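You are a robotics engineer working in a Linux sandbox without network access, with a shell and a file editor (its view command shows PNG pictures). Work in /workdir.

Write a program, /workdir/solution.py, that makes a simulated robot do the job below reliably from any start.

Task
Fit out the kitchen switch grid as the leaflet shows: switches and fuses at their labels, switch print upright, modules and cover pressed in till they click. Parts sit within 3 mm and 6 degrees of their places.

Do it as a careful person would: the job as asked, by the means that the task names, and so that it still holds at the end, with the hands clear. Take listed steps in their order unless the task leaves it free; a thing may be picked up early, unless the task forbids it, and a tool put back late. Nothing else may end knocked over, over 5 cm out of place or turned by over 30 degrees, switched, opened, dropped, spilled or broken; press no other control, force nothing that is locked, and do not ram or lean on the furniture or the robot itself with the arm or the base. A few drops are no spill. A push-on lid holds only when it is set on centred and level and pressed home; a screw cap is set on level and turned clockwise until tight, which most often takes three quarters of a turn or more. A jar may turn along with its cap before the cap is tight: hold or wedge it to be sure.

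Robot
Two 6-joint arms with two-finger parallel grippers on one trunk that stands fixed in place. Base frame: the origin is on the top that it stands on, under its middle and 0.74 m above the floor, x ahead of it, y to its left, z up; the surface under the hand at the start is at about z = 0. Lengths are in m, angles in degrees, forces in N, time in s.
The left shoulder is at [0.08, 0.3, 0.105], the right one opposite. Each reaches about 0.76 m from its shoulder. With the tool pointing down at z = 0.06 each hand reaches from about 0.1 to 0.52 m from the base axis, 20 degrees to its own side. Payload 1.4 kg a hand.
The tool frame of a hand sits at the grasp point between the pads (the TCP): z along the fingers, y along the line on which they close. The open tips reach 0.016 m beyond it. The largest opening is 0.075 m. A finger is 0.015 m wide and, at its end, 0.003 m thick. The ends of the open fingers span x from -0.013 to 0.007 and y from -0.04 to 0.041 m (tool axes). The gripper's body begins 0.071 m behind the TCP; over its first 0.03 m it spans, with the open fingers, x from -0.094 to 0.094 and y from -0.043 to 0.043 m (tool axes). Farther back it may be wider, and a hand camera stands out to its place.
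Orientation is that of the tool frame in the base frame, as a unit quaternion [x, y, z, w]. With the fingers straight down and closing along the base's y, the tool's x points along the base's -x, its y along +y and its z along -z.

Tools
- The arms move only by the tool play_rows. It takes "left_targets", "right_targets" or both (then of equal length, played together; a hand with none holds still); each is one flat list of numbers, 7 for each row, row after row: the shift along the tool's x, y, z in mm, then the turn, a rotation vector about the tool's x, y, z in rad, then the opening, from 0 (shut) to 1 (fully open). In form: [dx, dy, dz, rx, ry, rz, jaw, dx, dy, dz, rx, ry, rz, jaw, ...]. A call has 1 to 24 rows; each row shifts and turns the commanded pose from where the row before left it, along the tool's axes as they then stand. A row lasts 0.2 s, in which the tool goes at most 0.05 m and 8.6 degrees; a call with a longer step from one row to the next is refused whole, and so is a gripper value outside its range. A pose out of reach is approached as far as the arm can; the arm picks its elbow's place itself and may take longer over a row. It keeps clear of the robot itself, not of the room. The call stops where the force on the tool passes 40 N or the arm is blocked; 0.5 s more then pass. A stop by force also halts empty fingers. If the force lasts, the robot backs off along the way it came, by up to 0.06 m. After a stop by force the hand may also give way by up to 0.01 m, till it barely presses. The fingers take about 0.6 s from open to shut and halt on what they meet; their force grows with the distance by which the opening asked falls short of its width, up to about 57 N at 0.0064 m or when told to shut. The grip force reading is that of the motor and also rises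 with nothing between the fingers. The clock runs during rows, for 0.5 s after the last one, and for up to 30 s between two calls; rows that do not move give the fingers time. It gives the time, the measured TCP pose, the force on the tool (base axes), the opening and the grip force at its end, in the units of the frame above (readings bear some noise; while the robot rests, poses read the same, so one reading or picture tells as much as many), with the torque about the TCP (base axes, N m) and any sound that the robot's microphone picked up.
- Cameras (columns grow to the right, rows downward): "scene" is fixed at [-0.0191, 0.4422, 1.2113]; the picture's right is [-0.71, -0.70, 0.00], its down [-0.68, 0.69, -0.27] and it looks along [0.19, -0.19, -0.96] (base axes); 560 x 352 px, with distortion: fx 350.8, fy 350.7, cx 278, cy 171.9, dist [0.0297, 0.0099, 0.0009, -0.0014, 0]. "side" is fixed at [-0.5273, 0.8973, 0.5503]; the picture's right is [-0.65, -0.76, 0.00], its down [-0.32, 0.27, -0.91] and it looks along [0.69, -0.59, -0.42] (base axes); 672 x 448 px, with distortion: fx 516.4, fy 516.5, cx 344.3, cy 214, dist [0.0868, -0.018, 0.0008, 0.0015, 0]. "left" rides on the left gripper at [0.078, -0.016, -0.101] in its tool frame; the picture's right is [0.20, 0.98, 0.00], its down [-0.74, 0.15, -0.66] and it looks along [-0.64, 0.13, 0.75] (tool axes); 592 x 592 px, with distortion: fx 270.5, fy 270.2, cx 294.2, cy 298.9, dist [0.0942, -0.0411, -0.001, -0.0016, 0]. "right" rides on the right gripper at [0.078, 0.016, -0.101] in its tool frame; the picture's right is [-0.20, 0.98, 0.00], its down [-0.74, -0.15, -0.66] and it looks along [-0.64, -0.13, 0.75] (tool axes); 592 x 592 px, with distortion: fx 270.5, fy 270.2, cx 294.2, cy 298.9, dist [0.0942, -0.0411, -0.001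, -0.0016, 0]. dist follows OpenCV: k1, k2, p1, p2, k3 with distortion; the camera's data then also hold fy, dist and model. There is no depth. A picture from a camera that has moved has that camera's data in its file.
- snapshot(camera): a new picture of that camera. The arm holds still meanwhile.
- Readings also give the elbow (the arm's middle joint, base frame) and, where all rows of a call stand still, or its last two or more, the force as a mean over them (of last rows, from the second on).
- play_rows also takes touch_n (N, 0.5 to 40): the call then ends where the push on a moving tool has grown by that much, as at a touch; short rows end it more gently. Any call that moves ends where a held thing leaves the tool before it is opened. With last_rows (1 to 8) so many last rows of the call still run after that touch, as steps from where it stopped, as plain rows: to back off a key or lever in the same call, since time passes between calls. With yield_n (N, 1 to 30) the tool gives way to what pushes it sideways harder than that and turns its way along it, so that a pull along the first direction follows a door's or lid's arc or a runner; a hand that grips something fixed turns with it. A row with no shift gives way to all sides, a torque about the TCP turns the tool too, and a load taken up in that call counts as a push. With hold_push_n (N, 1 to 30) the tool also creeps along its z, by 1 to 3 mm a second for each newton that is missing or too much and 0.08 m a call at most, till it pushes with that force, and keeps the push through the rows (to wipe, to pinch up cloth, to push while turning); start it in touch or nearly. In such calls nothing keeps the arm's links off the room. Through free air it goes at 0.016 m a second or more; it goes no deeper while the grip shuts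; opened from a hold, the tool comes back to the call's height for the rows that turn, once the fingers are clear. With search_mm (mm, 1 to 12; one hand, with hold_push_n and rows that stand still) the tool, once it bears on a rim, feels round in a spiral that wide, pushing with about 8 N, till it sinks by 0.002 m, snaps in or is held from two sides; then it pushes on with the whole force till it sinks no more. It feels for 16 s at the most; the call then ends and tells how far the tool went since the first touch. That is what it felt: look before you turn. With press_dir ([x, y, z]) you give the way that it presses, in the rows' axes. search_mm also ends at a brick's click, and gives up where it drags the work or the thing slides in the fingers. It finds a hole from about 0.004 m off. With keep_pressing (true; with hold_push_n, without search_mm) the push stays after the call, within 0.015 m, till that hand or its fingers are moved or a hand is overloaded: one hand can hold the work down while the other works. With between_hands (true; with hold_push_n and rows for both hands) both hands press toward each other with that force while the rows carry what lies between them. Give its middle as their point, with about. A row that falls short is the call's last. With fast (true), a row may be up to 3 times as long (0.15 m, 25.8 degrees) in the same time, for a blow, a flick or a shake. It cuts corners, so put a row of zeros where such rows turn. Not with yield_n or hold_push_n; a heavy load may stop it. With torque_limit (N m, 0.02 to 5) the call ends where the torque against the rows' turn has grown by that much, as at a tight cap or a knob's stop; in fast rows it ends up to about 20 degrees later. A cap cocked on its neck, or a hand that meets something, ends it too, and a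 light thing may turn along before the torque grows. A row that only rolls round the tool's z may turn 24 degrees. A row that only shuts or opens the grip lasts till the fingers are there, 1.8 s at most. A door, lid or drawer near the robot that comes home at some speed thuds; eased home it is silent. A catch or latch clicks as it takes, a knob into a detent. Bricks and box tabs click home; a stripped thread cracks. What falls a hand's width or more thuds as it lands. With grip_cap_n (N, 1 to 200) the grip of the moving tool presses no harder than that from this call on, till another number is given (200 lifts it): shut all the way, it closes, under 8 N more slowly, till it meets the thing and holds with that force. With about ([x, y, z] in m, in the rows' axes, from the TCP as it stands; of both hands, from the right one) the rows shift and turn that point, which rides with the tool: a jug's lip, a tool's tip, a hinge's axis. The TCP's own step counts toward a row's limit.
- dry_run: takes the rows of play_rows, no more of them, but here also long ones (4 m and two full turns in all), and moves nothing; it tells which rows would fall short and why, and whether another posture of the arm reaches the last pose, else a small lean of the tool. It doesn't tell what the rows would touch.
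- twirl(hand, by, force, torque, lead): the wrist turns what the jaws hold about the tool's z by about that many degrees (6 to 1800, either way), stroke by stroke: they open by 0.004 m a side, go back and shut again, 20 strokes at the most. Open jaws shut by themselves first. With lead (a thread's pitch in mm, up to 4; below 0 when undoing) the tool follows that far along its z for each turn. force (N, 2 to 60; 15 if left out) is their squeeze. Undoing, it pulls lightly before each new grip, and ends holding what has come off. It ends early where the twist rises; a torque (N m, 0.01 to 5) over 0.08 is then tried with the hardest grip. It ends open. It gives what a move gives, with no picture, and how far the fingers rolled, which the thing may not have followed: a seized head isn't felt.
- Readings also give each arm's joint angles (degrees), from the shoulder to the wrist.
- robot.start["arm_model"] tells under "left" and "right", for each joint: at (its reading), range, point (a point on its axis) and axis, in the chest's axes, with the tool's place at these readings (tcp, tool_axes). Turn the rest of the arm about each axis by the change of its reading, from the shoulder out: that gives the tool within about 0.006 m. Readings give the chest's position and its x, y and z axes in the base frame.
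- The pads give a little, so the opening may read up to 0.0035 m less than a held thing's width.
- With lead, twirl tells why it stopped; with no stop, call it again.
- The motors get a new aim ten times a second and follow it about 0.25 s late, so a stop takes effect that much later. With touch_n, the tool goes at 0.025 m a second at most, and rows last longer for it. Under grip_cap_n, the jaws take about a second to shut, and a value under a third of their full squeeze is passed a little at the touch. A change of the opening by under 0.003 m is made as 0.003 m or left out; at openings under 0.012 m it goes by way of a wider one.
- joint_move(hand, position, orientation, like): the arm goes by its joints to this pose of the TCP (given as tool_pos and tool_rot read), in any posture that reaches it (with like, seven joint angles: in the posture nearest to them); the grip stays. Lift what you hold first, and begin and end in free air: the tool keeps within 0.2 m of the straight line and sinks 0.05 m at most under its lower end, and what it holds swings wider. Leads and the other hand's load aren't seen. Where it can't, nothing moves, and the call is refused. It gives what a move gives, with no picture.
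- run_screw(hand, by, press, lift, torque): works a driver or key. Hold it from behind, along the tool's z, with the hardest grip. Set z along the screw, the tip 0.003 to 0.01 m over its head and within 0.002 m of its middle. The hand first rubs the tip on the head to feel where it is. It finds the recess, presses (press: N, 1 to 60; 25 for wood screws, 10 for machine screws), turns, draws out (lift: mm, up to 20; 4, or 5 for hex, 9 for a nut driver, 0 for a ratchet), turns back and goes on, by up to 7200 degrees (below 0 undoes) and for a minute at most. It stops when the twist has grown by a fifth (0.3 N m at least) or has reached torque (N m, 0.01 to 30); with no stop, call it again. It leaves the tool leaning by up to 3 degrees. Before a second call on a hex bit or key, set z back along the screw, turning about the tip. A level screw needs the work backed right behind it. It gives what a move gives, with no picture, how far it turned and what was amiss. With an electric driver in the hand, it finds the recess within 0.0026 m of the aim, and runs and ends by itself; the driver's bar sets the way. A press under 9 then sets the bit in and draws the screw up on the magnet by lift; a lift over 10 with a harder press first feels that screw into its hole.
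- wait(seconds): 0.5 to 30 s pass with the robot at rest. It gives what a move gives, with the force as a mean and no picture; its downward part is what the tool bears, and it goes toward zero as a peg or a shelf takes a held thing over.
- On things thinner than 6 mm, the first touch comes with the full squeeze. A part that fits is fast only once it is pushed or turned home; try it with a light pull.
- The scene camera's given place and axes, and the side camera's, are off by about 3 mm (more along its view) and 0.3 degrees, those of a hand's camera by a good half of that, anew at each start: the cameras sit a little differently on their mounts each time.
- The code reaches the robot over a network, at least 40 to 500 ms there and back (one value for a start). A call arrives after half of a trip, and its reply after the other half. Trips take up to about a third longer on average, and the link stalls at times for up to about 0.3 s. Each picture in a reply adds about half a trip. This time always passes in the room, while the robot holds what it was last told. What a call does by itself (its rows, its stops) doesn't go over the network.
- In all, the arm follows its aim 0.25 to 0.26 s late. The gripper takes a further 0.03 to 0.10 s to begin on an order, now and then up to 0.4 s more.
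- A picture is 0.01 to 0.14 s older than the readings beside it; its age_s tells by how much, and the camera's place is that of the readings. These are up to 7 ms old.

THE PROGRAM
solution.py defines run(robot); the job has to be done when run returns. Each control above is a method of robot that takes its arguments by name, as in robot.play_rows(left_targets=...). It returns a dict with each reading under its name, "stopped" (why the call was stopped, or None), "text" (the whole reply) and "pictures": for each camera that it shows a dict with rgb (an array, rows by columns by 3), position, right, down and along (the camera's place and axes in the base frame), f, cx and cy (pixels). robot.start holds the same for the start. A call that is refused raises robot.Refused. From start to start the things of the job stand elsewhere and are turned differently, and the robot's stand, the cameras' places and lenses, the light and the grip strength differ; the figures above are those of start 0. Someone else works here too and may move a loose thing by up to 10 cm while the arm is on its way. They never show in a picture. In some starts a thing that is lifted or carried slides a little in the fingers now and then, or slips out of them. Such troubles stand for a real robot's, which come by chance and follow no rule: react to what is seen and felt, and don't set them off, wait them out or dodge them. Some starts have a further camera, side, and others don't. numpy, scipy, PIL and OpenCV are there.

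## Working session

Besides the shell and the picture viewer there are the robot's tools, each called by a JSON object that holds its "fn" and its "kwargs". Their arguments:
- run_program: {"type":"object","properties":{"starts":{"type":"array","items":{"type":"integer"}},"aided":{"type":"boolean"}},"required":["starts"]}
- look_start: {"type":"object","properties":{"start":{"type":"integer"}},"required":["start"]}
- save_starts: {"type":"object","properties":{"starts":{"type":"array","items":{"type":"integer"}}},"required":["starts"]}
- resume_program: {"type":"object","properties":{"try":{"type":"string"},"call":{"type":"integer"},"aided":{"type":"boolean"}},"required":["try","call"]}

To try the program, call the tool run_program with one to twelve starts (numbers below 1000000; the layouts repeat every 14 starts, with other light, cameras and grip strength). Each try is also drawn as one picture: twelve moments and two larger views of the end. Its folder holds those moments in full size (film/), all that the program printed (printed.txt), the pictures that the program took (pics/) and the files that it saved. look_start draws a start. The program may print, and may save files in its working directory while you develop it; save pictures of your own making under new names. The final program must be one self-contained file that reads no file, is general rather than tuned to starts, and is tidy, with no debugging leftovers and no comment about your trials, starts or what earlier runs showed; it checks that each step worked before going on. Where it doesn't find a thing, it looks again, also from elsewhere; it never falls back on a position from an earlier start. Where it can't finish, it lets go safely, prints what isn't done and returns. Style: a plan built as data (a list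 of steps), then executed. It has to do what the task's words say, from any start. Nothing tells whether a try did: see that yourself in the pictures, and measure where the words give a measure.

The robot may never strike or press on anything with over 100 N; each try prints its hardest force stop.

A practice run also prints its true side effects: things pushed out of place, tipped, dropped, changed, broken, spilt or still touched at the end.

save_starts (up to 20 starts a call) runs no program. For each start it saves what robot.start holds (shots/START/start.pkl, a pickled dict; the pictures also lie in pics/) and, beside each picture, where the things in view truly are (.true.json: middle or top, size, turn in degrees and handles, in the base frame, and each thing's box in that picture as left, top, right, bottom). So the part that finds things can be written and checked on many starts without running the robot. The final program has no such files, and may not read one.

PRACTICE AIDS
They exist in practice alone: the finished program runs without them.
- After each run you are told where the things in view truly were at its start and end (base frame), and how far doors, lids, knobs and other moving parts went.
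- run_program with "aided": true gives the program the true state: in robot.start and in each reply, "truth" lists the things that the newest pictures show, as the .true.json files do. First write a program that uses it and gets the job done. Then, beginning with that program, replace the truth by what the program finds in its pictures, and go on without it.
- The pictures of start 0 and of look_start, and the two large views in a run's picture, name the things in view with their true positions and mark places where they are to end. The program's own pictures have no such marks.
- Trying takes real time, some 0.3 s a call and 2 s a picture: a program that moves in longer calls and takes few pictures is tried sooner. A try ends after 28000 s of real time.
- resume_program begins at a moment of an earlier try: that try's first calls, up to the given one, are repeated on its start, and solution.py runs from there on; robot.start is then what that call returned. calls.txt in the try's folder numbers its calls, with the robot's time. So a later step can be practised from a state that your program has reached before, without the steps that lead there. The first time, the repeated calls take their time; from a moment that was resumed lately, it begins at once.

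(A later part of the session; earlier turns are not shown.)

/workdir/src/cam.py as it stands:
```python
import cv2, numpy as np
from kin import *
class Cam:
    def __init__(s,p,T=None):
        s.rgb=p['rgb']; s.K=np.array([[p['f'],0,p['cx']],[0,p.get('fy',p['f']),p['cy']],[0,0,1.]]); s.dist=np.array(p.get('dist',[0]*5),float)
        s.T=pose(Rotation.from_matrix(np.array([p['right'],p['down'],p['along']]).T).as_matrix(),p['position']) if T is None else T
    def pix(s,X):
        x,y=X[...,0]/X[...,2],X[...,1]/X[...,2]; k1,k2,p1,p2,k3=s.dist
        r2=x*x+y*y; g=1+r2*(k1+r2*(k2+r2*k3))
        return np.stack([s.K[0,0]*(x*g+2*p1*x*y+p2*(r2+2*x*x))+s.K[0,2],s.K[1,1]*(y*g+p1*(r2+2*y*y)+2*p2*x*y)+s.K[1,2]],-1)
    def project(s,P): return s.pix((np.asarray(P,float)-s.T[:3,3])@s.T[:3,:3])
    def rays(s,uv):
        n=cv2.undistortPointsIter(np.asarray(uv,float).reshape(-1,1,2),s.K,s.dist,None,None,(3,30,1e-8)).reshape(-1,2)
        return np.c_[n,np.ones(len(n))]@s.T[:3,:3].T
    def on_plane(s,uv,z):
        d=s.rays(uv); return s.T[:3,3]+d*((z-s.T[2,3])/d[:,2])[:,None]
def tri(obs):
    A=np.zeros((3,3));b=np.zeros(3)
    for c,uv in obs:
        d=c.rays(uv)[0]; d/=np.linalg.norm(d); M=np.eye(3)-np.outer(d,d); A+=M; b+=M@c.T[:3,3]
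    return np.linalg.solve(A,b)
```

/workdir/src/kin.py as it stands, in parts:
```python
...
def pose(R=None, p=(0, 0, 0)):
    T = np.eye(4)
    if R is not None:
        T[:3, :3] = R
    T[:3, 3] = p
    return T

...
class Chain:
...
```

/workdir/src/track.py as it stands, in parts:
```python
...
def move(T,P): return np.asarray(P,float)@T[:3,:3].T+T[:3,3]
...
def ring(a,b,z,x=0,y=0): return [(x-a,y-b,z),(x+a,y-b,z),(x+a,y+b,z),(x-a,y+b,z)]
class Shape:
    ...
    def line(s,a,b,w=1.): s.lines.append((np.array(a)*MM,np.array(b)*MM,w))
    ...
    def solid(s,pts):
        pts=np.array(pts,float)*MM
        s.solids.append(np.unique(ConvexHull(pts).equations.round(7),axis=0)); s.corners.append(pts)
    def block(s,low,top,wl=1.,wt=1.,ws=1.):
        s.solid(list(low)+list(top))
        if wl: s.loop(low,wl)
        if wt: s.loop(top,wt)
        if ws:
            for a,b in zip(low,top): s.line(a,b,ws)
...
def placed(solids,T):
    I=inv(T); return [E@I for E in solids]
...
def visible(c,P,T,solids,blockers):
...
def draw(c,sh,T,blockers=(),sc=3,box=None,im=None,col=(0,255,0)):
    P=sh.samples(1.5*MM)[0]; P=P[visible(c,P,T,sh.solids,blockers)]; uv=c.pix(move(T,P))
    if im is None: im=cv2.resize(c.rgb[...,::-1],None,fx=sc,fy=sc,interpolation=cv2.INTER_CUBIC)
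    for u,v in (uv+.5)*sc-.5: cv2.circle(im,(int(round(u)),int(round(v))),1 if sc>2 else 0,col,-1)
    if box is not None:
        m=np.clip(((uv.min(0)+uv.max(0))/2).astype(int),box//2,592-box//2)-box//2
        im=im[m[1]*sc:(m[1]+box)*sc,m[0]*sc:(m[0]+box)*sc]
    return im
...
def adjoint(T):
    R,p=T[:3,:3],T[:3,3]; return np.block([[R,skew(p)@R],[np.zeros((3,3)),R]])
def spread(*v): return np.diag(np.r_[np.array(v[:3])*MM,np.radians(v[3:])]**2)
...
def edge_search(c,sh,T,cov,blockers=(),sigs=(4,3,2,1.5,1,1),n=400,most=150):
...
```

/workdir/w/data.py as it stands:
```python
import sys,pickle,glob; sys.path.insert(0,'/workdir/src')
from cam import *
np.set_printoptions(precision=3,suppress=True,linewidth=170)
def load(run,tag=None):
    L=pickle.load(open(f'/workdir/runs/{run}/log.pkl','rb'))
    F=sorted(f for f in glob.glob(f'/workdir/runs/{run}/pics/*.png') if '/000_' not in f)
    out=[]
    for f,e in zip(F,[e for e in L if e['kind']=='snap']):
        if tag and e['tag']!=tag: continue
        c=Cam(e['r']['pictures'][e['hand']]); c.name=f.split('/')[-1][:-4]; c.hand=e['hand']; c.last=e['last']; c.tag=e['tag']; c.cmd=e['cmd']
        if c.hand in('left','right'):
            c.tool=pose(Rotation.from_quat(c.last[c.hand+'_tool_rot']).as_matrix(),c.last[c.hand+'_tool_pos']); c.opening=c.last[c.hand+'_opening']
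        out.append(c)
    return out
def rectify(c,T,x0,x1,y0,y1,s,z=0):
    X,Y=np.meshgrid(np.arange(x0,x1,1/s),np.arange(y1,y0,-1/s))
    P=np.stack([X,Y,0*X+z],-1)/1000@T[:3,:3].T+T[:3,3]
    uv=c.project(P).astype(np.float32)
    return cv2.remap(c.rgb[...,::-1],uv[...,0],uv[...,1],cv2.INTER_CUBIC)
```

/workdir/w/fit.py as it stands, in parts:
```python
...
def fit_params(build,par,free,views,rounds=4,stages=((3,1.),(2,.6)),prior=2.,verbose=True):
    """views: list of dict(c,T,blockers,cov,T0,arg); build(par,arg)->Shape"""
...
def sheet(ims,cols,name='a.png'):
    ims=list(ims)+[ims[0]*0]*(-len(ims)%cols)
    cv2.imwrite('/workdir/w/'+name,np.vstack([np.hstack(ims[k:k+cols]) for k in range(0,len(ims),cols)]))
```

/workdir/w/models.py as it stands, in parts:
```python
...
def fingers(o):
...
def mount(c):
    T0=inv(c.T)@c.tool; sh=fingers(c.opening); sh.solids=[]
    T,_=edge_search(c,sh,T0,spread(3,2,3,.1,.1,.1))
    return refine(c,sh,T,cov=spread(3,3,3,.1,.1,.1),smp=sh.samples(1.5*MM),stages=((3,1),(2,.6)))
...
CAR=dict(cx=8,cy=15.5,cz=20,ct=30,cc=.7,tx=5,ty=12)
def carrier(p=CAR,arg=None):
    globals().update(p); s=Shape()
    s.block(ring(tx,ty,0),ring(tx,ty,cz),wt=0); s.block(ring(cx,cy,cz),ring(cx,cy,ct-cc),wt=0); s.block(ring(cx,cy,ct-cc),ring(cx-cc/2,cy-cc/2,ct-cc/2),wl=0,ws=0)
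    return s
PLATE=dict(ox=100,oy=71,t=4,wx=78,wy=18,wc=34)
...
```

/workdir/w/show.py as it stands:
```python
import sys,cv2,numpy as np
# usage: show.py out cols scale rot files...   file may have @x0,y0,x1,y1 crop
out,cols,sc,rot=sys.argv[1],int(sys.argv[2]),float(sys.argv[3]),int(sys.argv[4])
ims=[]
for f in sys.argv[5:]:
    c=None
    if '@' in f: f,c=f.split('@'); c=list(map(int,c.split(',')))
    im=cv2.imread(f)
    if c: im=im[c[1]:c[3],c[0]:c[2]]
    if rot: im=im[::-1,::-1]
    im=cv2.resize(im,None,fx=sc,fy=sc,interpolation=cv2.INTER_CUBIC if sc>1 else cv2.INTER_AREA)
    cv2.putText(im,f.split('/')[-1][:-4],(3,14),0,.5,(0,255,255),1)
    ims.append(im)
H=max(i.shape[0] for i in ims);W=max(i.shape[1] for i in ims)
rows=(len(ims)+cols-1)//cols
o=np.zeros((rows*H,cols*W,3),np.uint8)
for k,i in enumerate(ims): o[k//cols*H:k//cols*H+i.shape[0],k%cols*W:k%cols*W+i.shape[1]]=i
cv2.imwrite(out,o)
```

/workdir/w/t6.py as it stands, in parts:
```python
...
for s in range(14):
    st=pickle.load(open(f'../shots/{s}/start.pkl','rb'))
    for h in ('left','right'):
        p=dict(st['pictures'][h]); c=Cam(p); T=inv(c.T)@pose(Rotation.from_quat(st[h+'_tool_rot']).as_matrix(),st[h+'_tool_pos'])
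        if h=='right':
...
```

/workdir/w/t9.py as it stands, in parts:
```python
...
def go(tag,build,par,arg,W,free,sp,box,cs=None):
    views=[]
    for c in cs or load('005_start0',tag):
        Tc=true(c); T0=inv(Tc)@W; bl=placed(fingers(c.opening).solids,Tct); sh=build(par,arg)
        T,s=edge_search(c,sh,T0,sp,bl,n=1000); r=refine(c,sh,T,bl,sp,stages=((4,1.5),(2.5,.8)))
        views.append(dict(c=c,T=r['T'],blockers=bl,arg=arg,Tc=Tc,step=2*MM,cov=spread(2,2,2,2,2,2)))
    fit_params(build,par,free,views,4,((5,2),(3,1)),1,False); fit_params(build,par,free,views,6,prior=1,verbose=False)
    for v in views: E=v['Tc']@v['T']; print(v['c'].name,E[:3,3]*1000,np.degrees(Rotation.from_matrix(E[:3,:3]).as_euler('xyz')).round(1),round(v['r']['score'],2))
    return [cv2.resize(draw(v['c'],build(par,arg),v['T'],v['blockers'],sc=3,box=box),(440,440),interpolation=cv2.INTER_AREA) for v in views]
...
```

```bash
cd /workdir/w && cut -c1-330 ../runs/007_start0/printed.txt | head -18; cat > t10.py <<'E'
from data import *
L=pickle.load(open('../runs/007_start0/log.pkl','rb'))
st=pickle.load(open('../shots/0/start.pkl','rb')); ch=Chain(st,'left')
for i,e in enumerate(L[:128]):
    l=e['last']; q=np.radians(l['left_joint angles'])[ch.use]
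    qc,_=ch.ik(e['cmd'],q)
    # refine with position
    T=ch.fk(q); qq=q.copy()
    for _ in range(2):
        T,J,_,_=ch.fk(qq,True); r=np.r_[(np.array(l['left_tool_pos'])-T[:3,3])/3e-5,(q-qq)/5e-4]
        qq=qq+np.linalg.lstsq(np.vstack([J[:3]/3e-5,np.eye(6)/5e-4]),r,rcond=None)[0]
    if e['kind']=='jm': q0=qc; print('---',np.degrees(q0))
    print(np.degrees(qc-q0)[0].round(2),np.degrees(qq-q0).round(2), l['t'])
E
python t10.py
```

```text
stopped stopped in row 7 (left hand): the force on the tool changed by as much as was asked; the commanded pose now lies on the row's line, as far along as the tool got
t: 200.8 | left_tool_pos: [0.3604, 0.1396, 0.0162] | left_tool_rot: [-0.003, 1.0, -0.004, 0.003] | left_contact_force: [-0.7, 0.7, 0.9] | left_wrist_torque: [0.0, 0.02, -0.01] | left_opening: 0.0 | left_finger_force: 43.4 | left_joint angles: [24.8, 27.0, 0.0, 96.2, 56.4, 89.7, 25.1] | left_elbow: [0.1869, 0.2408, 0.3401] | righ
t: 201.8 | left_tool_pos: [0.3605, 0.1394, 0.0161] | left_tool_rot: [-0.002, 1.0, -0.004, 0.003] | left_contact_force: [-0.5, -0.3, 0.0] | left_mean force: [-0.74, 0.62, 0.12] | left_wrist_torque: [0.01, -0.04, 0.04] | left_opening: 0.0 | left_finger_force: 43.5 | left_joint angles: [24.8, 27.0, 0.0, 96.2, 56.3, 89.7, 25.1] | le
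t: 203.7 | left_tool_pos: [0.3582, 0.1407, 0.0487] | left_tool_rot: [-0.002, 1.0, 0.001, -0.008] | left_contact_force: [-0.1, -0.4, -0.8] | left_wrist_torque: [-0.02, -0.01, -0.01] | left_opening: 0.0 | left_finger_force: 43.0 | left_joint angles: [24.8, 25.7, 0.0, 90.6, 64.5, 89.7, 25.0] | left_elbow: [0.182, 0.2439, 0.343] | r
0.03 [0.3603, 0.1401, 0.0344] [-0.3, -1.5, -0.1] [0.02, 0.01, 0.02]
0.02 [0.3607, 0.1399, 0.0265] [0.3, -0.6, 1.6] [-0.02, 0.03, 0.03]
0.015 [0.3612, 0.1394, 0.0212] [1.5, -0.5, 1.3] [0.02, 0.02, 0.03]
0.01 [0.3609, 0.1398, 0.0161] [-0.3, 0.4, 2.1] [0.03, 0.04, 0.02]
0.005 [0.3607, 0.1394, 0.0159] [1.5, 0.1, 5.5] [0.04, 0.06, 0.04]
0 [0.3607, 0.1395, 0.0158] [1.3, 0.3, 8.8] [0.04, 0.06, 0.07]
-0.005 [0.3605, 0.1394, 0.0155] [2.4, 0.2, 12.5] [0.04, 0.13, 0.02]
-0.01 [0.3603, 0.139, 0.0154] [0.2, 1.1, 14.4] [0.01, 0.06, 0.03]
-0.015 [0.3603, 0.1391, 0.0152] [1.8, 0.5, 18.2] [0.04, 0.13, 0.02]
-0.02 [0.3601, 0.1391, 0.015] [1.4, 0.8, 20.2] [0.06, 0.08, 0.06]
-0.03 [0.36, 0.1392, 0.0146] [0.6, 2.3, 24.3] [0.03, 0.13, 0.04]
-0.04 [0.3596, 0.1395, 0.0139] [0.2, 3.6, 28.3] [0.03, 0.13, 0.04]
t: 219.5 | left_tool_pos: [0.3596, 0.1395, 0.0139] | left_tool_rot: [-0.002, 1.0, -0.014, 0.007] | left_contact_force: [0.2, 3.6, 28.3] | left_wrist_torque: [0.03, 0.13, 0.04] | left_opening: 0.0 | left_finger_force: 42.9 | left_joint angles: [24.5, 26.2, 0.0, 97.8, 54.7, 88.9, 24.8] | left_elbow: [0.184, 0.2431, 0.3422] | right
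t: 228.7 | left_tool_pos: [0.3602, 0.1395, 0.0146] | left_tool_rot: [-0.001, 1.0, -0.01, 0.007] | left_contact_force: [1.2, 2.1, 25.2] | left_mean force: [1.2, 1.24, 18.23] | left_wrist_torque: [0.05, 0.15, -0.03] | left_opening: 0.0 | left_finger_force: 42.5 | left_joint angles: [24.7, 26.5, 0.0, 97.2, 55.1, 89.4, 24.8] | left_
--- [-17.809  -6.025 118.3    67.725  89.998  72.186]
0.0 [ 0.21  0.47 -0.51  0.22 -0.1  -0.58] 1.4
-0.0 [ 0.23  0.46 -0.49  0.25 -0.01 -0.58] 2.5
0.1 [ 0.23  0.36 -0.19  0.15 -0.01 -0.18] 3.5
0.2 [ 0.35  0.41 -0.18  0.19  0.08  0.03] 4.5
0.3 [ 0.38  0.31 -0.04  0.25  0.12  0.02] 5.5
0.4 [0.31 0.31 0.02 0.21 0.09 0.03] 6.4
0.5 [0.32 0.36 0.39 0.22 0.09 0.22] 7.4
0.6 [0.51 0.33 0.39 0.36 0.4  0.22] 8.4
0.7 [0.61 0.35 0.45 0.31 0.4  0.33] 9.4
0.8 [0.61 0.58 0.44 0.55 0.51 0.62] 10.4
0.9 [0.6  0.89 0.44 0.63 0.52 0.52] 11.4
1.0 [0.61 0.86 0.47 0.61 0.5  0.53] 12.5
1.1 [0.73 0.97 0.49 0.71 0.59 0.63] 13.5
1.2 [1.23 1.23 0.57 1.05 1.08 0.92] 14.6
1.3 [1.19 1.19 0.84 1.04 1.02 1.02] 15.6
1.4 [1.25 1.28 0.83 1.44 1.16 0.92] 16.6
1.5 [1.22 1.28 0.94 1.35 1.1  0.92] 17.6
1.4 [1.33 1.34 0.92 1.37 1.09 1.02] 18.5
1.3 [1.27 1.42 0.91 1.39 1.16 1.21] 19.5
1.2 [1.14 1.46 0.9  1.33 1.08 1.22] 20.5
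1.1 [1.13 1.44 0.9  1.35 1.08 1.22] 21.5
1.0 [1.07 1.39 0.93 1.23 1.06 1.23] 22.5
0.9 [1.14 1.42 0.88 1.26 1.08 1.22] 23.4
0.8 [0.99 1.23 0.91 1.08 1.02 1.21] 24.4
0.7 [0.91 1.25 0.88 1.12 1.   1.22] 25.4
0.6 [0.82 1.25 0.79 1.04 0.99 1.22] 26.4
0.5 [0.74 1.24 0.78 1.04 0.98 0.82] 27.4
0.4 [0.6  0.84 0.66 0.82 0.81 0.82] 28.4
0.3 [0.6  0.84 0.65 0.71 0.8  0.83] 29.4
0.2 [0.41 0.76 0.64 0.47 0.41 0.71] 30.3
0.1 [0.31 0.75 0.63 0.47 0.41 0.31] 31.4
-0.0 [0.24 0.42 0.6  0.38 0.38 0.31] 32.4
-0.1 [0.18 0.42 0.34 0.41 0.32 0.31] 33.4
-0.2 [0.1  0.32 0.31 0.39 0.21 0.31] 34.5
-0.3 [-0.14  0.05  0.27  0.02  0.14 -0.08] 35.5
-0.4 [-0.27  0.07  0.29 -0.18 -0.01 -0.28] 36.4
-0.5 [-0.27 -0.32  0.22 -0.27 -0.01 -0.18] 37.4
-0.6 [-0.32 -0.31  0.2  -0.3  -0.14 -0.27] 38.4
-0.7 [-0.4  -0.36 -0.18 -0.42 -0.19 -0.29] 39.4
-0.8 [-0.49 -0.43 -0.2  -0.48 -0.19 -0.28] 40.4
-0.9 [-0.53 -0.45 -0.21 -0.46 -0.24 -0.28] 41.4
-1.0 [-0.86 -0.68 -0.21 -0.83 -0.62 -0.68] 42.4
-0.7 [-0.81 -0.69 -0.19 -0.91 -0.59 -0.69] 43.4
-0.4 [-0.6  -0.69 -0.23 -0.74 -0.5  -0.58] 44.4
-0.1 [-0.25 -0.54 -0.22 -0.58 -0.33 -0.37] 45.3
0.2 [-0.06 -0.32  0.27 -0.4  -0.32 -0.39] 46.3
0.5 [ 0.41  0.11  0.36 -0.05  0.19  0.32] 47.3
0.8 [0.7  0.37 0.66 0.28 0.52 0.51] 48.3
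1.1 [0.96 0.76 1.02 0.56 0.74 0.71] 49.3
-0.0 [ 0.14 -0.06  0.28 -0.06  0.08  0.12] 52.8
0.15 [ 0.22 -0.16  0.6   0.15  0.2   0.12] 56.2
0.3 [0.35 0.33 0.57 0.14 0.27 0.32] 59.6
0.45 [0.48 0.42 0.85 0.43 0.41 0.42] 63.0
0.3 [0.36 0.23 0.5  0.36 0.34 0.31] 66.4
0.15 [0.17 0.02 0.4  0.07 0.24 0.03] 69.8
-0.0 [ 0.24 -0.07  0.06  0.22  0.08  0.22] 73.1
-0.0 [ 0.1  -0.16  0.18  0.04  0.11 -0.18] 76.5
0.15 [ 0.21  0.13  0.32  0.19  0.1  -0.09] 79.9
0.3 [0.26 0.44 0.19 0.35 0.26 0.12] 83.4
0.45 [0.44 0.44 0.46 0.32 0.47 0.43] 86.8
0.3 [0.39 0.33 0.41 0.47 0.25 0.22] 90.2
0.15 [0.29 0.36 0.32 0.15 0.12 0.12] 93.5
-0.0 [ 0.02  0.15 -0.06  0.08  0.   -0.19] 96.9
--- [-58.115  16.734  95.61   67.657  89.997  41.881]
0.0 [ 0.4  -0.65  0.6  -0.23  0.21  0.21] 98.4
-0.0 [ 0.05 -0.63  0.58 -0.27  0.08  0.03] 99.4
0.1 [ 0.11 -0.54  0.58 -0.26  0.2   0.12] 100.4
0.2 [ 0.23 -0.5   0.56 -0.21  0.19  0.13] 101.3
0.3 [ 0.32 -0.21  0.56 -0.1   0.2   0.12] 102.4
0.4 [ 0.25 -0.17  0.58  0.17  0.18  0.12] 103.4
0.5 [ 0.36 -0.11  0.54  0.08  0.18  0.13] 104.5
0.6 [ 0.37 -0.02  0.56  0.11  0.17  0.13] 105.5
0.7 [0.33 0.11 0.58 0.38 0.19 0.12] 106.4
0.8 [0.69 0.24 0.64 0.41 0.71 0.42] 107.4
0.9 [0.73 0.33 0.66 0.55 0.59 0.72] 108.4
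1.0 [0.82 0.59 0.69 0.72 0.6  0.82] 109.4
1.1 [0.82 0.58 0.91 0.65 0.6  0.82] 110.4
1.2 [1.29 0.79 0.9  0.84 1.06 1.13] 111.3
1.3 [1.23 0.93 1.16 1.05 0.99 1.12] 112.3
1.4 [1.3  0.95 1.2  0.97 1.01 1.12] 113.3
1.5 [1.3  1.14 1.41 1.21 1.01 1.12] 114.3
1.4 [1.36 1.1  1.41 1.13 1.28 1.13] 115.3
1.3 [1.37 1.12 1.4  1.2  1.28 1.13] 116.3
1.2 [1.24 1.09 1.41 1.14 1.19 1.12] 117.3
1.1 [1.18 1.06 1.29 1.15 1.17 1.23] 118.3
1.0 [1.24 1.04 1.29 1.16 1.18 1.22] 119.3
0.9 [1.1  1.1  1.16 0.99 1.21 1.13] 120.3
0.8 [1.09 1.08 1.16 1.   1.21 1.12] 121.3
0.7 [1.09 1.08 1.14 0.98 1.22 1.12] 122.3
0.6 [0.83 1.   1.08 0.9  0.79 0.93] 123.3
0.5 [0.74 1.   1.06 0.79 0.79 0.93] 124.2
0.4 [0.69 0.99 0.78 0.81 0.76 0.93] 125.3
0.3 [0.65 1.02 0.53 0.64 0.79 0.92] 126.2
0.2 [0.67 1.   0.5  0.63 0.78 0.93] 127.2
0.1 [0.4  0.95 0.35 0.62 0.41 0.42] 128.2
-0.0 [0.24 0.67 0.39 0.34 0.29 0.42] 129.2
-0.1 [0.15 0.74 0.2  0.3  0.29 0.33] 130.1
-0.2 [0.1  0.47 0.08 0.03 0.31 0.42] 131.2
-0.3 [0.07 0.46 0.06 0.03 0.32 0.42] 132.2
-0.4 [-0.01  0.27  0.09 -0.26  0.22 -0.08] 133.2
-0.5 [-0.01  0.29 -0.03 -0.2   0.22 -0.08] 134.2
-0.6 [-0.28  0.05 -0.03 -0.26 -0.3  -0.18] 135.1
-0.7 [-0.49 -0.03 -0.5  -0.36 -0.29 -0.28] 136.3
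-0.8 [-0.47 -0.2  -0.49 -0.47 -0.3  -0.38] 137.3
-0.9 [-0.6  -0.16 -0.7  -0.41 -0.29 -0.38] 138.3
-1.0 [-0.81 -0.64 -0.66 -1.01 -0.68 -0.79] 139.5
-0.7 [-0.7  -0.61 -0.7  -0.97 -0.69 -0.78] 140.5
-0.4 [-0.56 -0.59 -0.63 -0.9  -0.71 -0.77] 141.5
-0.1 [-0.3  -0.51 -0.5  -0.16 -0.49 -0.28] 142.7
0.2 [ 0.12 -0.33 -0.22  0.03  0.1  -0.08] 143.7
0.5 [ 0.37 -0.13  0.01  0.26  0.18  0.02] 144.6
0.8 [0.58 0.3  0.7  0.73 0.42 0.52] 145.6
1.1 [0.94 0.4  1.02 0.64 0.79 0.82] 146.6
-0.0 [-0.08  0.14  0.13  0.02  0.   -0.08] 150.0
0.15 [0.2  0.37 0.04 0.19 0.21 0.11] 153.4
0.3 [0.22 0.46 0.3  0.45 0.4  0.32] 156.7
0.45 [0.3  0.48 0.63 0.57 0.52 0.31] 160.1
0.3 [0.14 0.3  0.47 0.4  0.29 0.13] 163.5
0.15 [0.12 0.15 0.38 0.15 0.2  0.02] 166.9
-0.0 [-0.1   0.    0.12  0.24  0.12 -0.28] 170.3
-0.0 [-0.04 -0.06  0.46  0.06  0.18 -0.17] 173.8
0.15 [0.04 0.16 0.3  0.36 0.19 0.02] 177.1
0.3 [0.37 0.18 0.43 0.57 0.43 0.11] 180.5
0.45 [0.5  0.23 0.73 0.63 0.62 0.42] 183.9
0.3 [0.47 0.18 0.72 0.16 0.37 0.32] 187.3
0.15 [0.2  0.11 0.57 0.19 0.21 0.12] 190.6
-0.0 [0.14 0.   0.26 0.17 0.08 0.02] 194.1
--- [24.967 24.909 88.961 66.132 89.997 24.962]
0.0 [-0.39 -0.68  0.64 -0.46 -0.53  0.15] 196.0
0.0 [-0.18 -0.67  0.63 -0.47 -0.29  0.14] 197.5
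```

```bash
cd /workdir/w && python - <<'E'
import pickle,cv2,numpy as np
ims=[]
for s in range(14):
    st=pickle.load(open(f'../shots/{s}/start.pkl','rb'))
    im=st['pictures']['scene']['rgb'][...,::-1].copy(); print(s,im.shape,list(st['pictures']),st['pictures']['scene']['position'])
    im=cv2.resize(im,(520,330),interpolation=cv2.INTER_AREA); cv2.putText(im,str(s),(5,20),0,.7,(0,255,255),2); ims.append(im)
ims+= [ims[0]*0]*2
cv2.imwrite('a.png',np.vstack([np.hstack(ims[k:k+4]) for k in range(0,16,4)]))
E
```

```text
0 (352, 560, 3) ['scene', 'right', 'left', 'side'] [-0.0191  0.4422  1.2113]
1 (352, 560, 3) ['scene', 'right', 'left', 'side'] [-0.1264  0.3606  1.1402]
2 (352, 560, 3) ['scene', 'right', 'left', 'side'] [-0.06    0.3705  1.1398]
3 (352, 560, 3) ['scene', 'right', 'left', 'side'] [0.3873 0.1646 1.1393]
4 (352, 560, 3) ['scene', 'right', 'left', 'side'] [ 0.026  -0.4084  1.1435]
5 (352, 560, 3) ['scene', 'right', 'left', 'side'] [-0.2029  0.272   1.1511]
6 (352, 560, 3) ['scene', 'right', 'left', 'side'] [-0.143  -0.3077  1.469 ]
7 (352, 560, 3) ['scene', 'right', 'left', 'side'] [0.0099 0.2657 1.1786]
8 (352, 560, 3) ['scene', 'right', 'left', 'side'] [ 0.0433 -0.2561  1.1631]
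9 (352, 560, 3) ['scene', 'right', 'left', 'side'] [0.0749 0.3933 1.1039]
10 (352, 560, 3) ['scene', 'right', 'left', 'side'] [0.0341 0.3247 1.2488]
11 (352, 560, 3) ['scene', 'right', 'left', 'side'] [-0.0236  0.2599  1.2186]
12 (352, 560, 3) ['scene', 'right', 'left', 'side'] [0.0984 0.2394 1.2617]
13 (352, 560, 3) ['scene', 'right', 'left', 'side'] [-0.0862  0.0512  1.2013]
```

View /workdir/w/a.png

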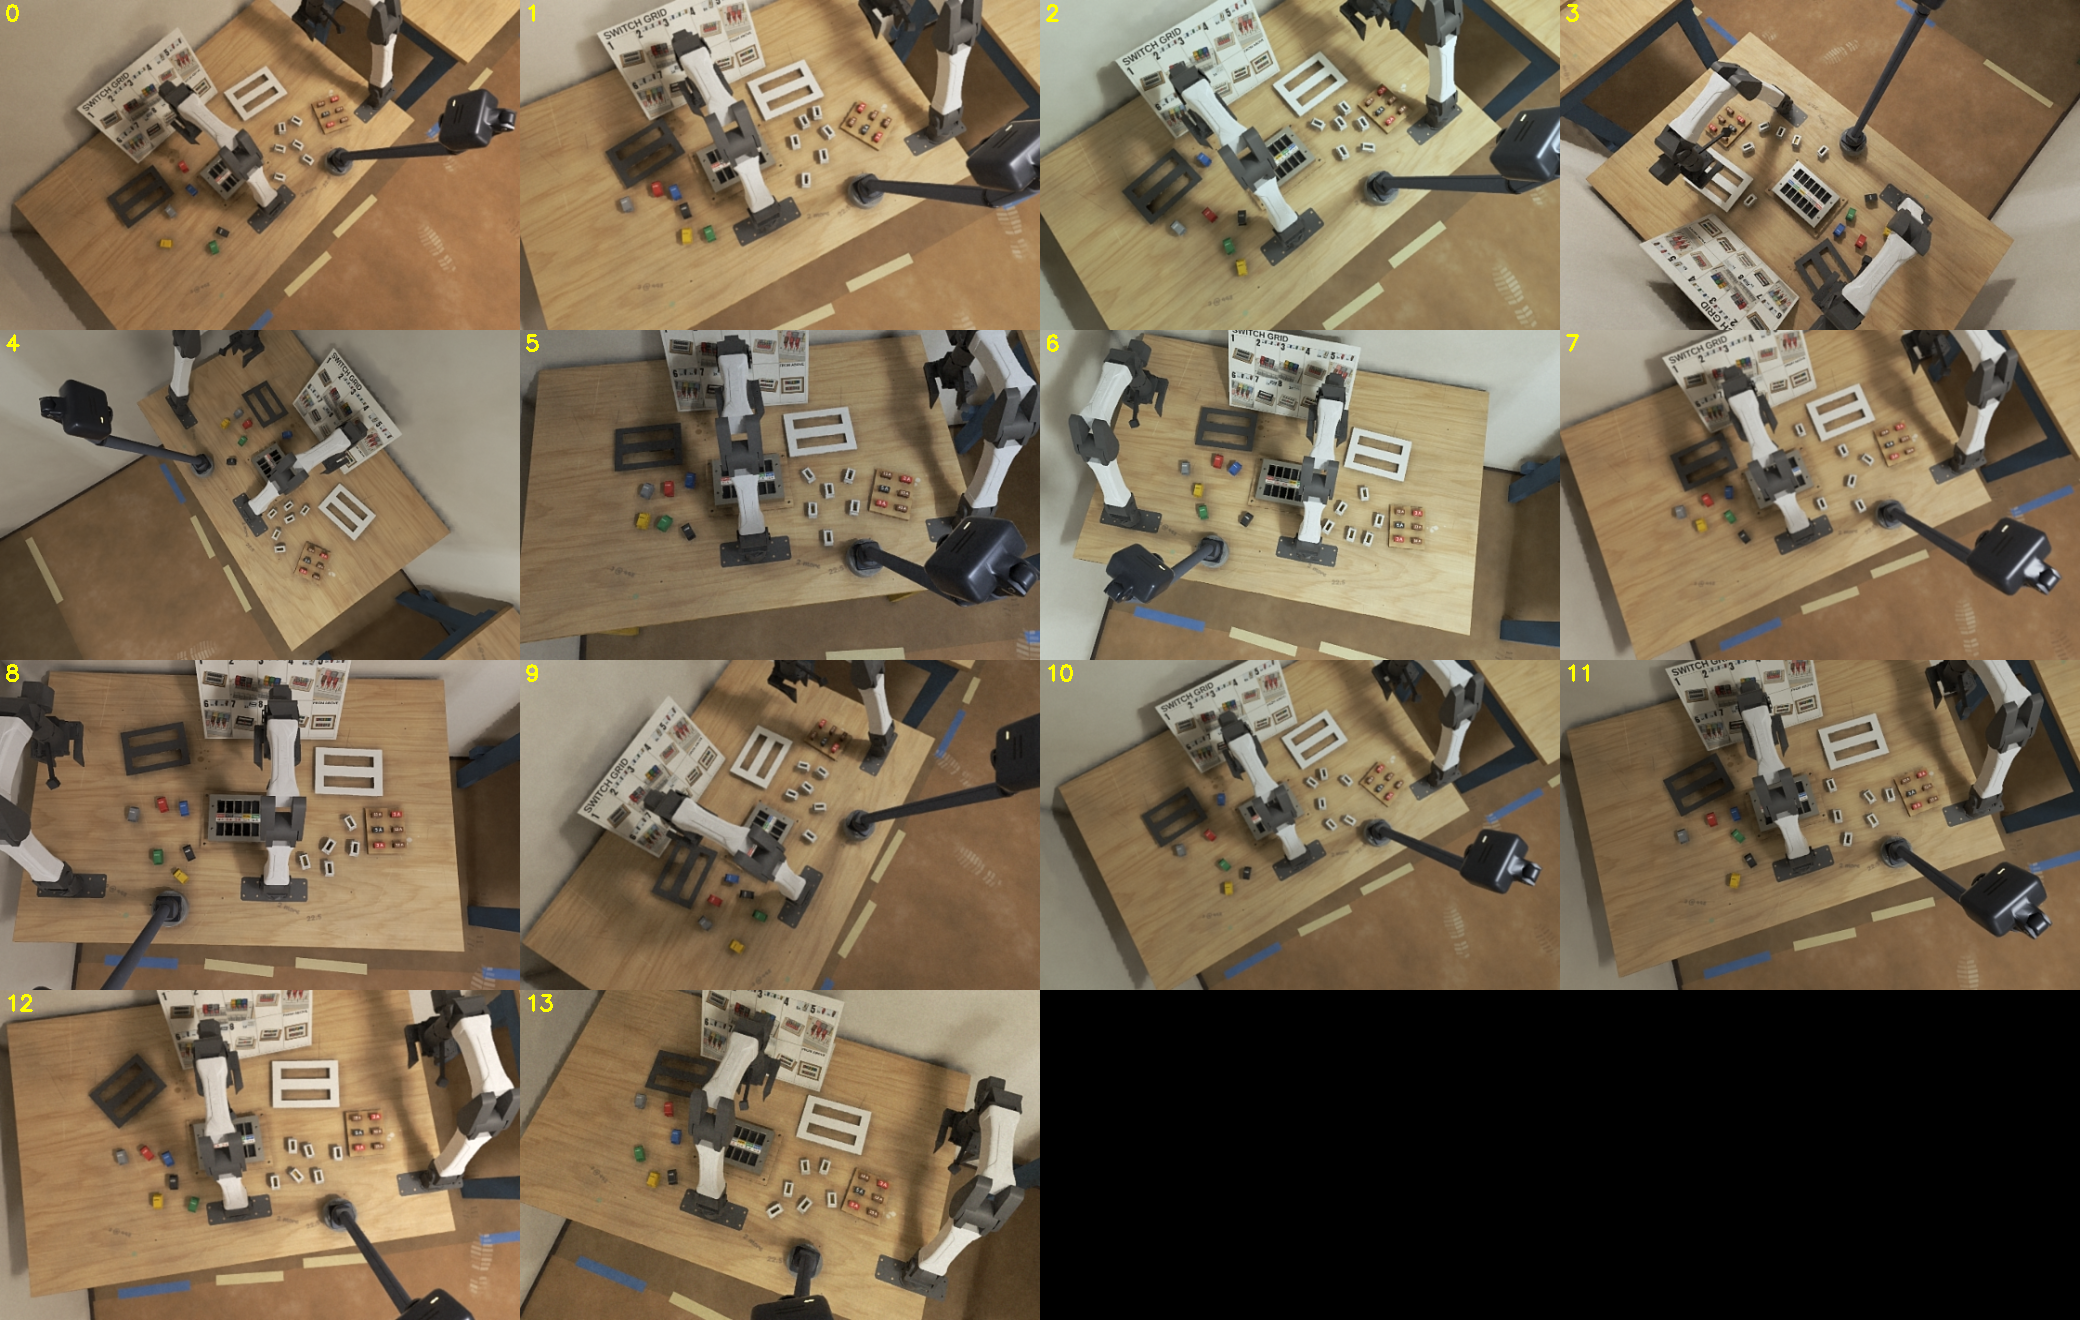

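```bash
cd /workdir/w && cat > t11.py <<'E'
from t9 import *
print(pickle.load(open('gridviews.pkl','rb'))[0])
W=lambda x,y,z,a:pose(rot([0,0,np.radians(a)]),[x,y,z])
ims=go('frame',plate,dict(PLATE),'frame',W(.435,.607,.018,-96),'oy t wx wy wc'.split(),spread(5,5,3,1,1,2),580)
ims+=go('cover',plate,dict(PLATE),'cover',W(.42,.01,.018,-85),'oy t wx wy wc'.split(),spread(15,15,3,1,1,8),580)
sheet(ims,4)
E
python t11.py
```

```text
{'gx': np.float64(99.98944866611555), 'gy': np.float64(70.0140391428241), 'px': 26, 'ry': np.float64(34.01844780491726), 'sx': np.float64(10.926855103800252), 'sy': np.float64(19.406824457064804), 'ch': np.float64(1.11999285683994), 'cd': np.float64(1.6608853841949038), 'lx': np.float64(78.05463569186013), 'ly': np.float64(10.506109123251235), 'lm': np.float64(0.4098108094608571), 'lz': np.float64(0.25442767789894744), 'lg': np.float64(0.9402258679195016), 'gh': np.float64(29.299740264827832), 'bx': np.float64(124.35574314787596), 'by': np.float64(92.71724941112154), 'bt': np.float64(3.3035517972194874), 'rx': np.float64(88.96653021370223), 'rr': np.float64(3.8770141466128574)}
oy=71.13±0.22, t=3.83±0.10, wx=77.73±0.15, wy=17.84±0.08, wc=34.06±0.14
oy=71.23±0.14, t=3.84±0.06, wx=77.69±0.09, wy=17.91±0.05, wc=34.08±0.08
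106_left [445.029 604.642  21.022] [ -0.3   0.8 -97.1] 0.66
111_left [445.569 604.316  21.233] [ -0.1   0.8 -96.9] 0.64
118_left [447.093 602.231  21.014] [  0.4   0.6 -97.1] 0.56
oy=71.26±0.19, t=4.55±0.11, wx=77.70±0.28, wy=17.11±0.07, wc=32.71±0.12
oy=71.26±0.12, t=4.56±0.07, wx=77.33±0.20, wy=17.11±0.04, wc=32.67±0.07
124_left [441.324   6.047  23.413] [ -5.9   3.7 -81.9] 0.42
128_left [425.979  11.095  28.188] [   0.4   -0.9 -101. ] 0.65
133_left [427.484  10.168  31.235] [   0.4   -1.1 -101.1] 0.69
138_left [431.393  20.182  24.058] [   0.5   -0.3 -100.9] 0.68
```

View /workdir/w/a.png

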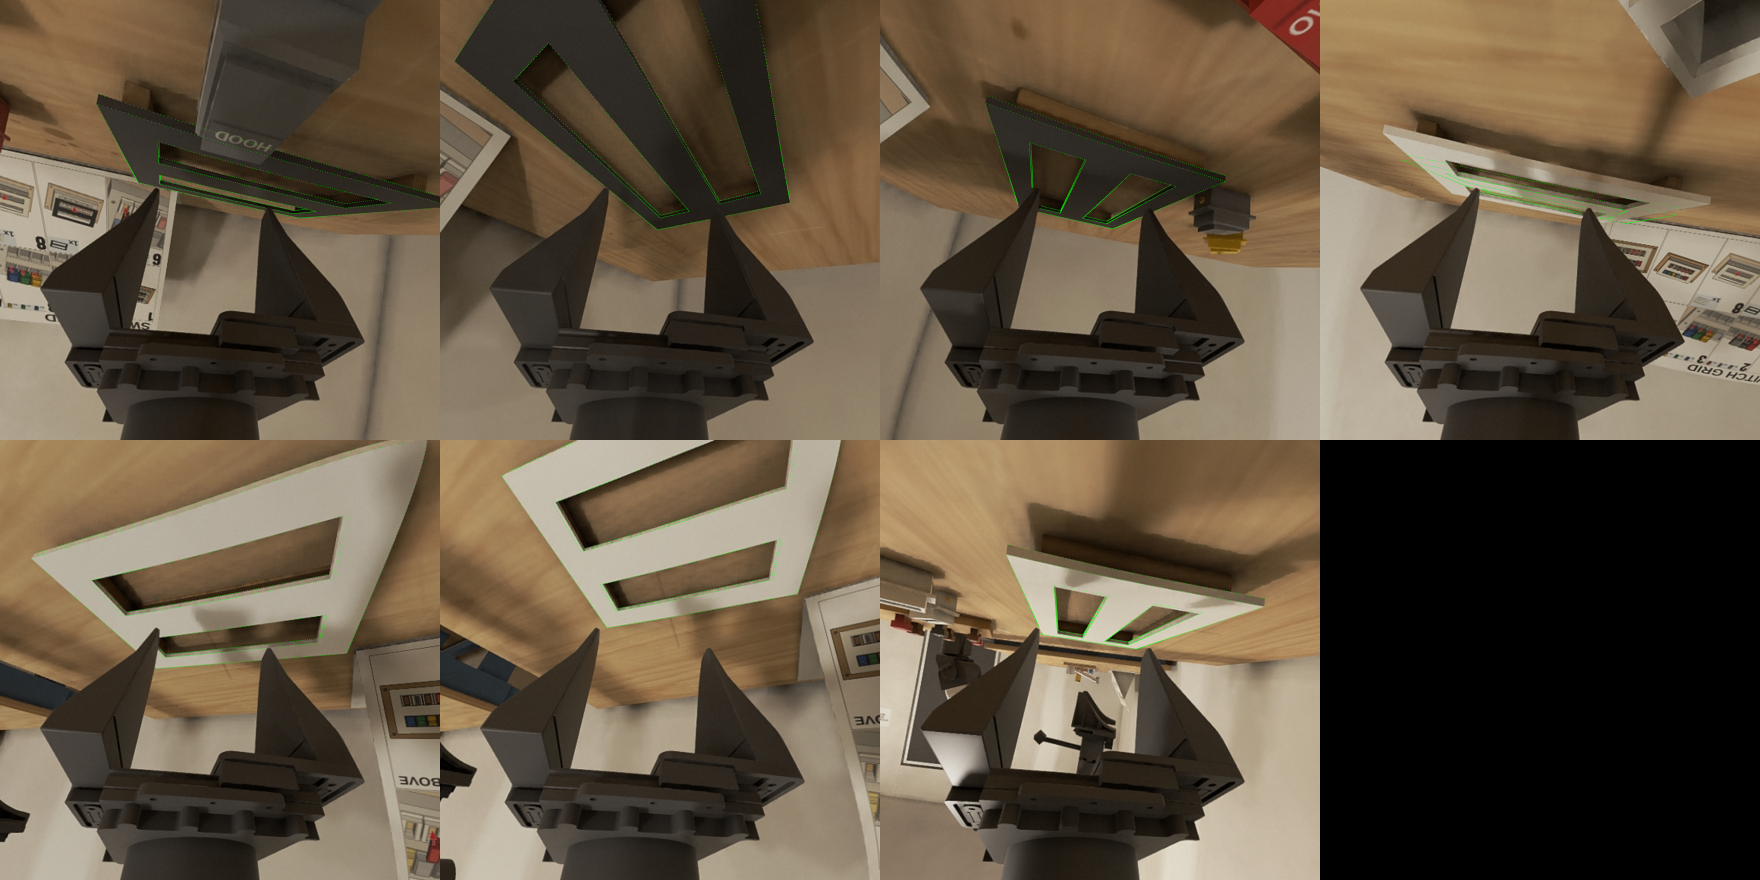

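```bash
cd /workdir/w && grep -ho '"name": "[^"]*", "centre": [^]]*], "size": [^]]*]' ../shots/*/pics/*.true.json | sed 's/"centre": [^]]*], //' | sort | uniq -c; cat > t11.py <<'E'
from t9 import *
import t9
W=lambda x,y,z,a:pose(rot([0,0,np.radians(a)]),[x,y,z])
ims=go('cover',plate,dict(ox=104,oy=74,t=5,wx=79,wy=18,wc=34),'cover',W(.431,.014,.02,-101),'ox oy t wx wy'.split(),spread(8,8,3,1,1,2),580,load('005_start0','cover')[1:])
cs=load('005_start0','carrier'); r=mount(cs[0]); t9.Tct=r['T']; print(r['score'])
t9.true=lambda c:c.T
views=[];par=dict(CAR)
for c in cs:
    pos=[(.137,-.158),(.12,-.086),(.179,-.178),(.204,-.125),(.162,-.106),(.096,-.139)]
    sh=Shape()
    for x,y in pos:
        T=W(x,y,.008,155)
        for a,b,w in carrier(par).lines[8:]: sh.line(move(T,a)*1000,move(T,b)*1000,w)
        for cn in carrier(par).corners: sh.solid(move(T,cn)*1000)
    bl=placed(fingers(c.opening).solids,t9.Tct); A=adjoint(c.tool); 
    T,s=edge_search(c,sh,inv(c.T),A@spread(7,7,7,2,2,2)@A.T,bl,n=2000,most=300); print(s)
    for x,y in pos:
        T0=T@W(x,y,.008,155)
        if visible(c,np.array([[0,0,.031]]),T0,[],bl)[0]: views.append(dict(c=c,T=T0,blockers=bl,step=2*MM,cov=spread(1,1,1,1,1,1)))
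def car(p,arg=None):
    globals().update(p); s=Shape()
    for a,b in zip(ring(tx,ty,10),ring(tx,ty,cz)): s.line(a,b)
    s.solid(ring(tx,ty,0)+ring(tx,ty,cz)); s.block(ring(cx,cy,cz),ring(cx,cy,ct-cc),wt=.5); s.block(ring(cx,cy,ct-cc),ring(cx-cc,cy-cc,ct),wl=0,ws=0,wt=.5)
    return s
fit_params(car,par,'cx cz tx ty cc'.split(),views,4,((5,2),(3,1)),1); fit_params(car,par,'cx cz tx ty cc'.split(),views,4)
views.sort(key=lambda v:v['T'][2,3])
ims+=[cv2.resize(draw(v['c'],car(par),v['T'],v['blockers'],sc=3,box=160),(440,440),interpolation=cv2.INTER_AREA) for v in views[:5]]
sheet(ims,4)
E
python t11.py
```

```text
     56 "name": "five amp fuse carrier", "size": [0.016, 0.031, 0.03]
     56 "name": "fridge switch module", "size": [0.025, 0.046, 0.038]
    168 "name": "fuse module", "size": [0.025, 0.046, 0.034]
     56 "name": "hob switch module", "size": [0.025, 0.046, 0.038]
     56 "name": "hood switch module", "size": [0.025, 0.046, 0.038]
     56 "name": "locking frame", "size": [0.2, 0.142, 0.004]
     56 "name": "microwave switch module", "size": [0.025, 0.046, 0.038]
     56 "name": "oven switch module", "size": [0.025, 0.046, 0.038]
    168 "name": "thirteen amp fuse carrier", "size": [0.016, 0.031, 0.03]
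    112 "name": "three amp fuse carrier", "size": [0.016, 0.031, 0.03]
     56 "name": "washer switch module", "size": [0.025, 0.046, 0.038]
ox=104.21±0.34, oy=74.18±0.15, t=4.68±0.12, wx=77.84±0.27, wy=17.80±0.07
ox=104.14±0.22, oy=74.16±0.09, t=4.70±0.07, wx=77.85±0.17, wy=17.81±0.04
128_left [430.255   8.326  23.481] [   0.4   -0.9 -101.1] 0.73
133_left [430.778   8.315  24.011] [   0.4   -1.  -101.1] 0.76
138_left [431.347  11.644  21.929] [   0.4   -0.4 -100.9] 0.75
0.6850111304739872
0.6346502915670578
0.5578111450327232
0.5902147345151705
score 0.46 min 0.36 rms 0.611
score 0.512 min 0.42 rms 0.527
score 0.534 min 0.43 rms 0.483
score 0.563 min 0.41 rms 0.442
cx=7.92±0.07, cz=20.21±0.23, tx=5.63±0.24, ty=13.09±0.24, cc=0.07±0.07
score 0.61 min 0.44 rms 0.357
score 0.627 min 0.47 rms 0.324
score 0.632 min 0.48 rms 0.318
score 0.637 min 0.48 rms 0.309
cx=7.97±0.04, cz=20.34±0.14, tx=5.33±0.13, ty=13.82±0.13, cc=-0.02±0.04
```

View /workdir/w/a.png

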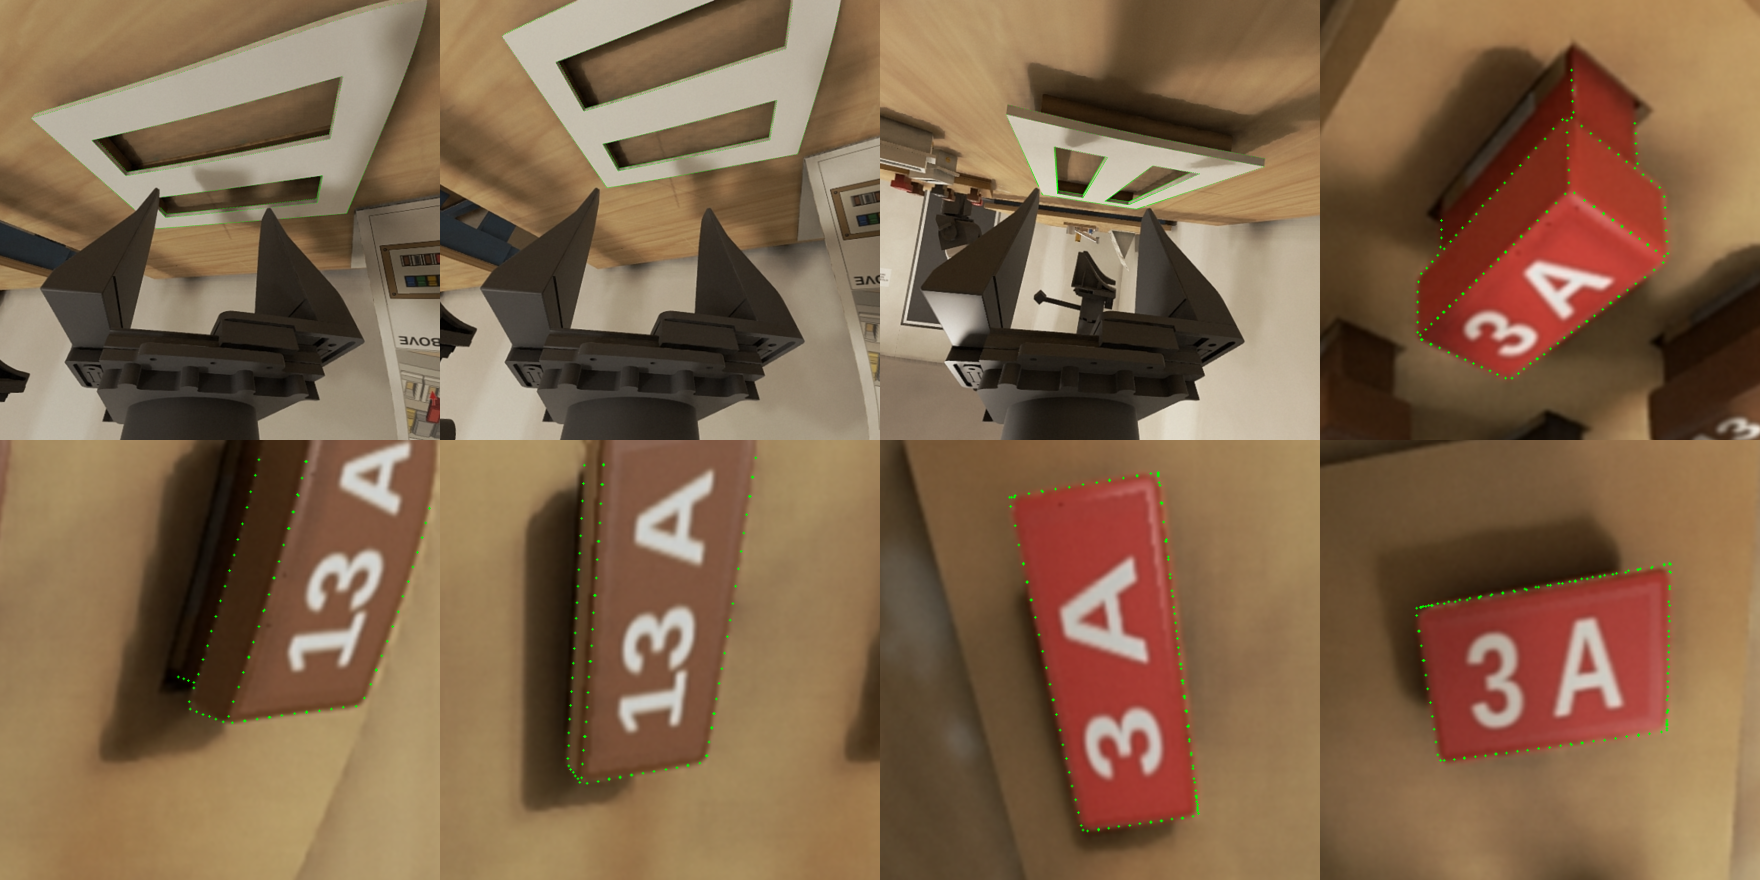

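```bash
cd /workdir/w && P=../runs/005_start0/pics; python show.py a.png 3 1.4 1 $P/014_left.png@60,0,530,330 $P/017_left.png@60,0,530,330 $P/022_left.png@60,0,530,330 $P/007_left.png@60,0,530,330 $P/025_left.png@60,0,530,330 $P/032_left.png@60,0,530,330
```

```text
(no output)
```

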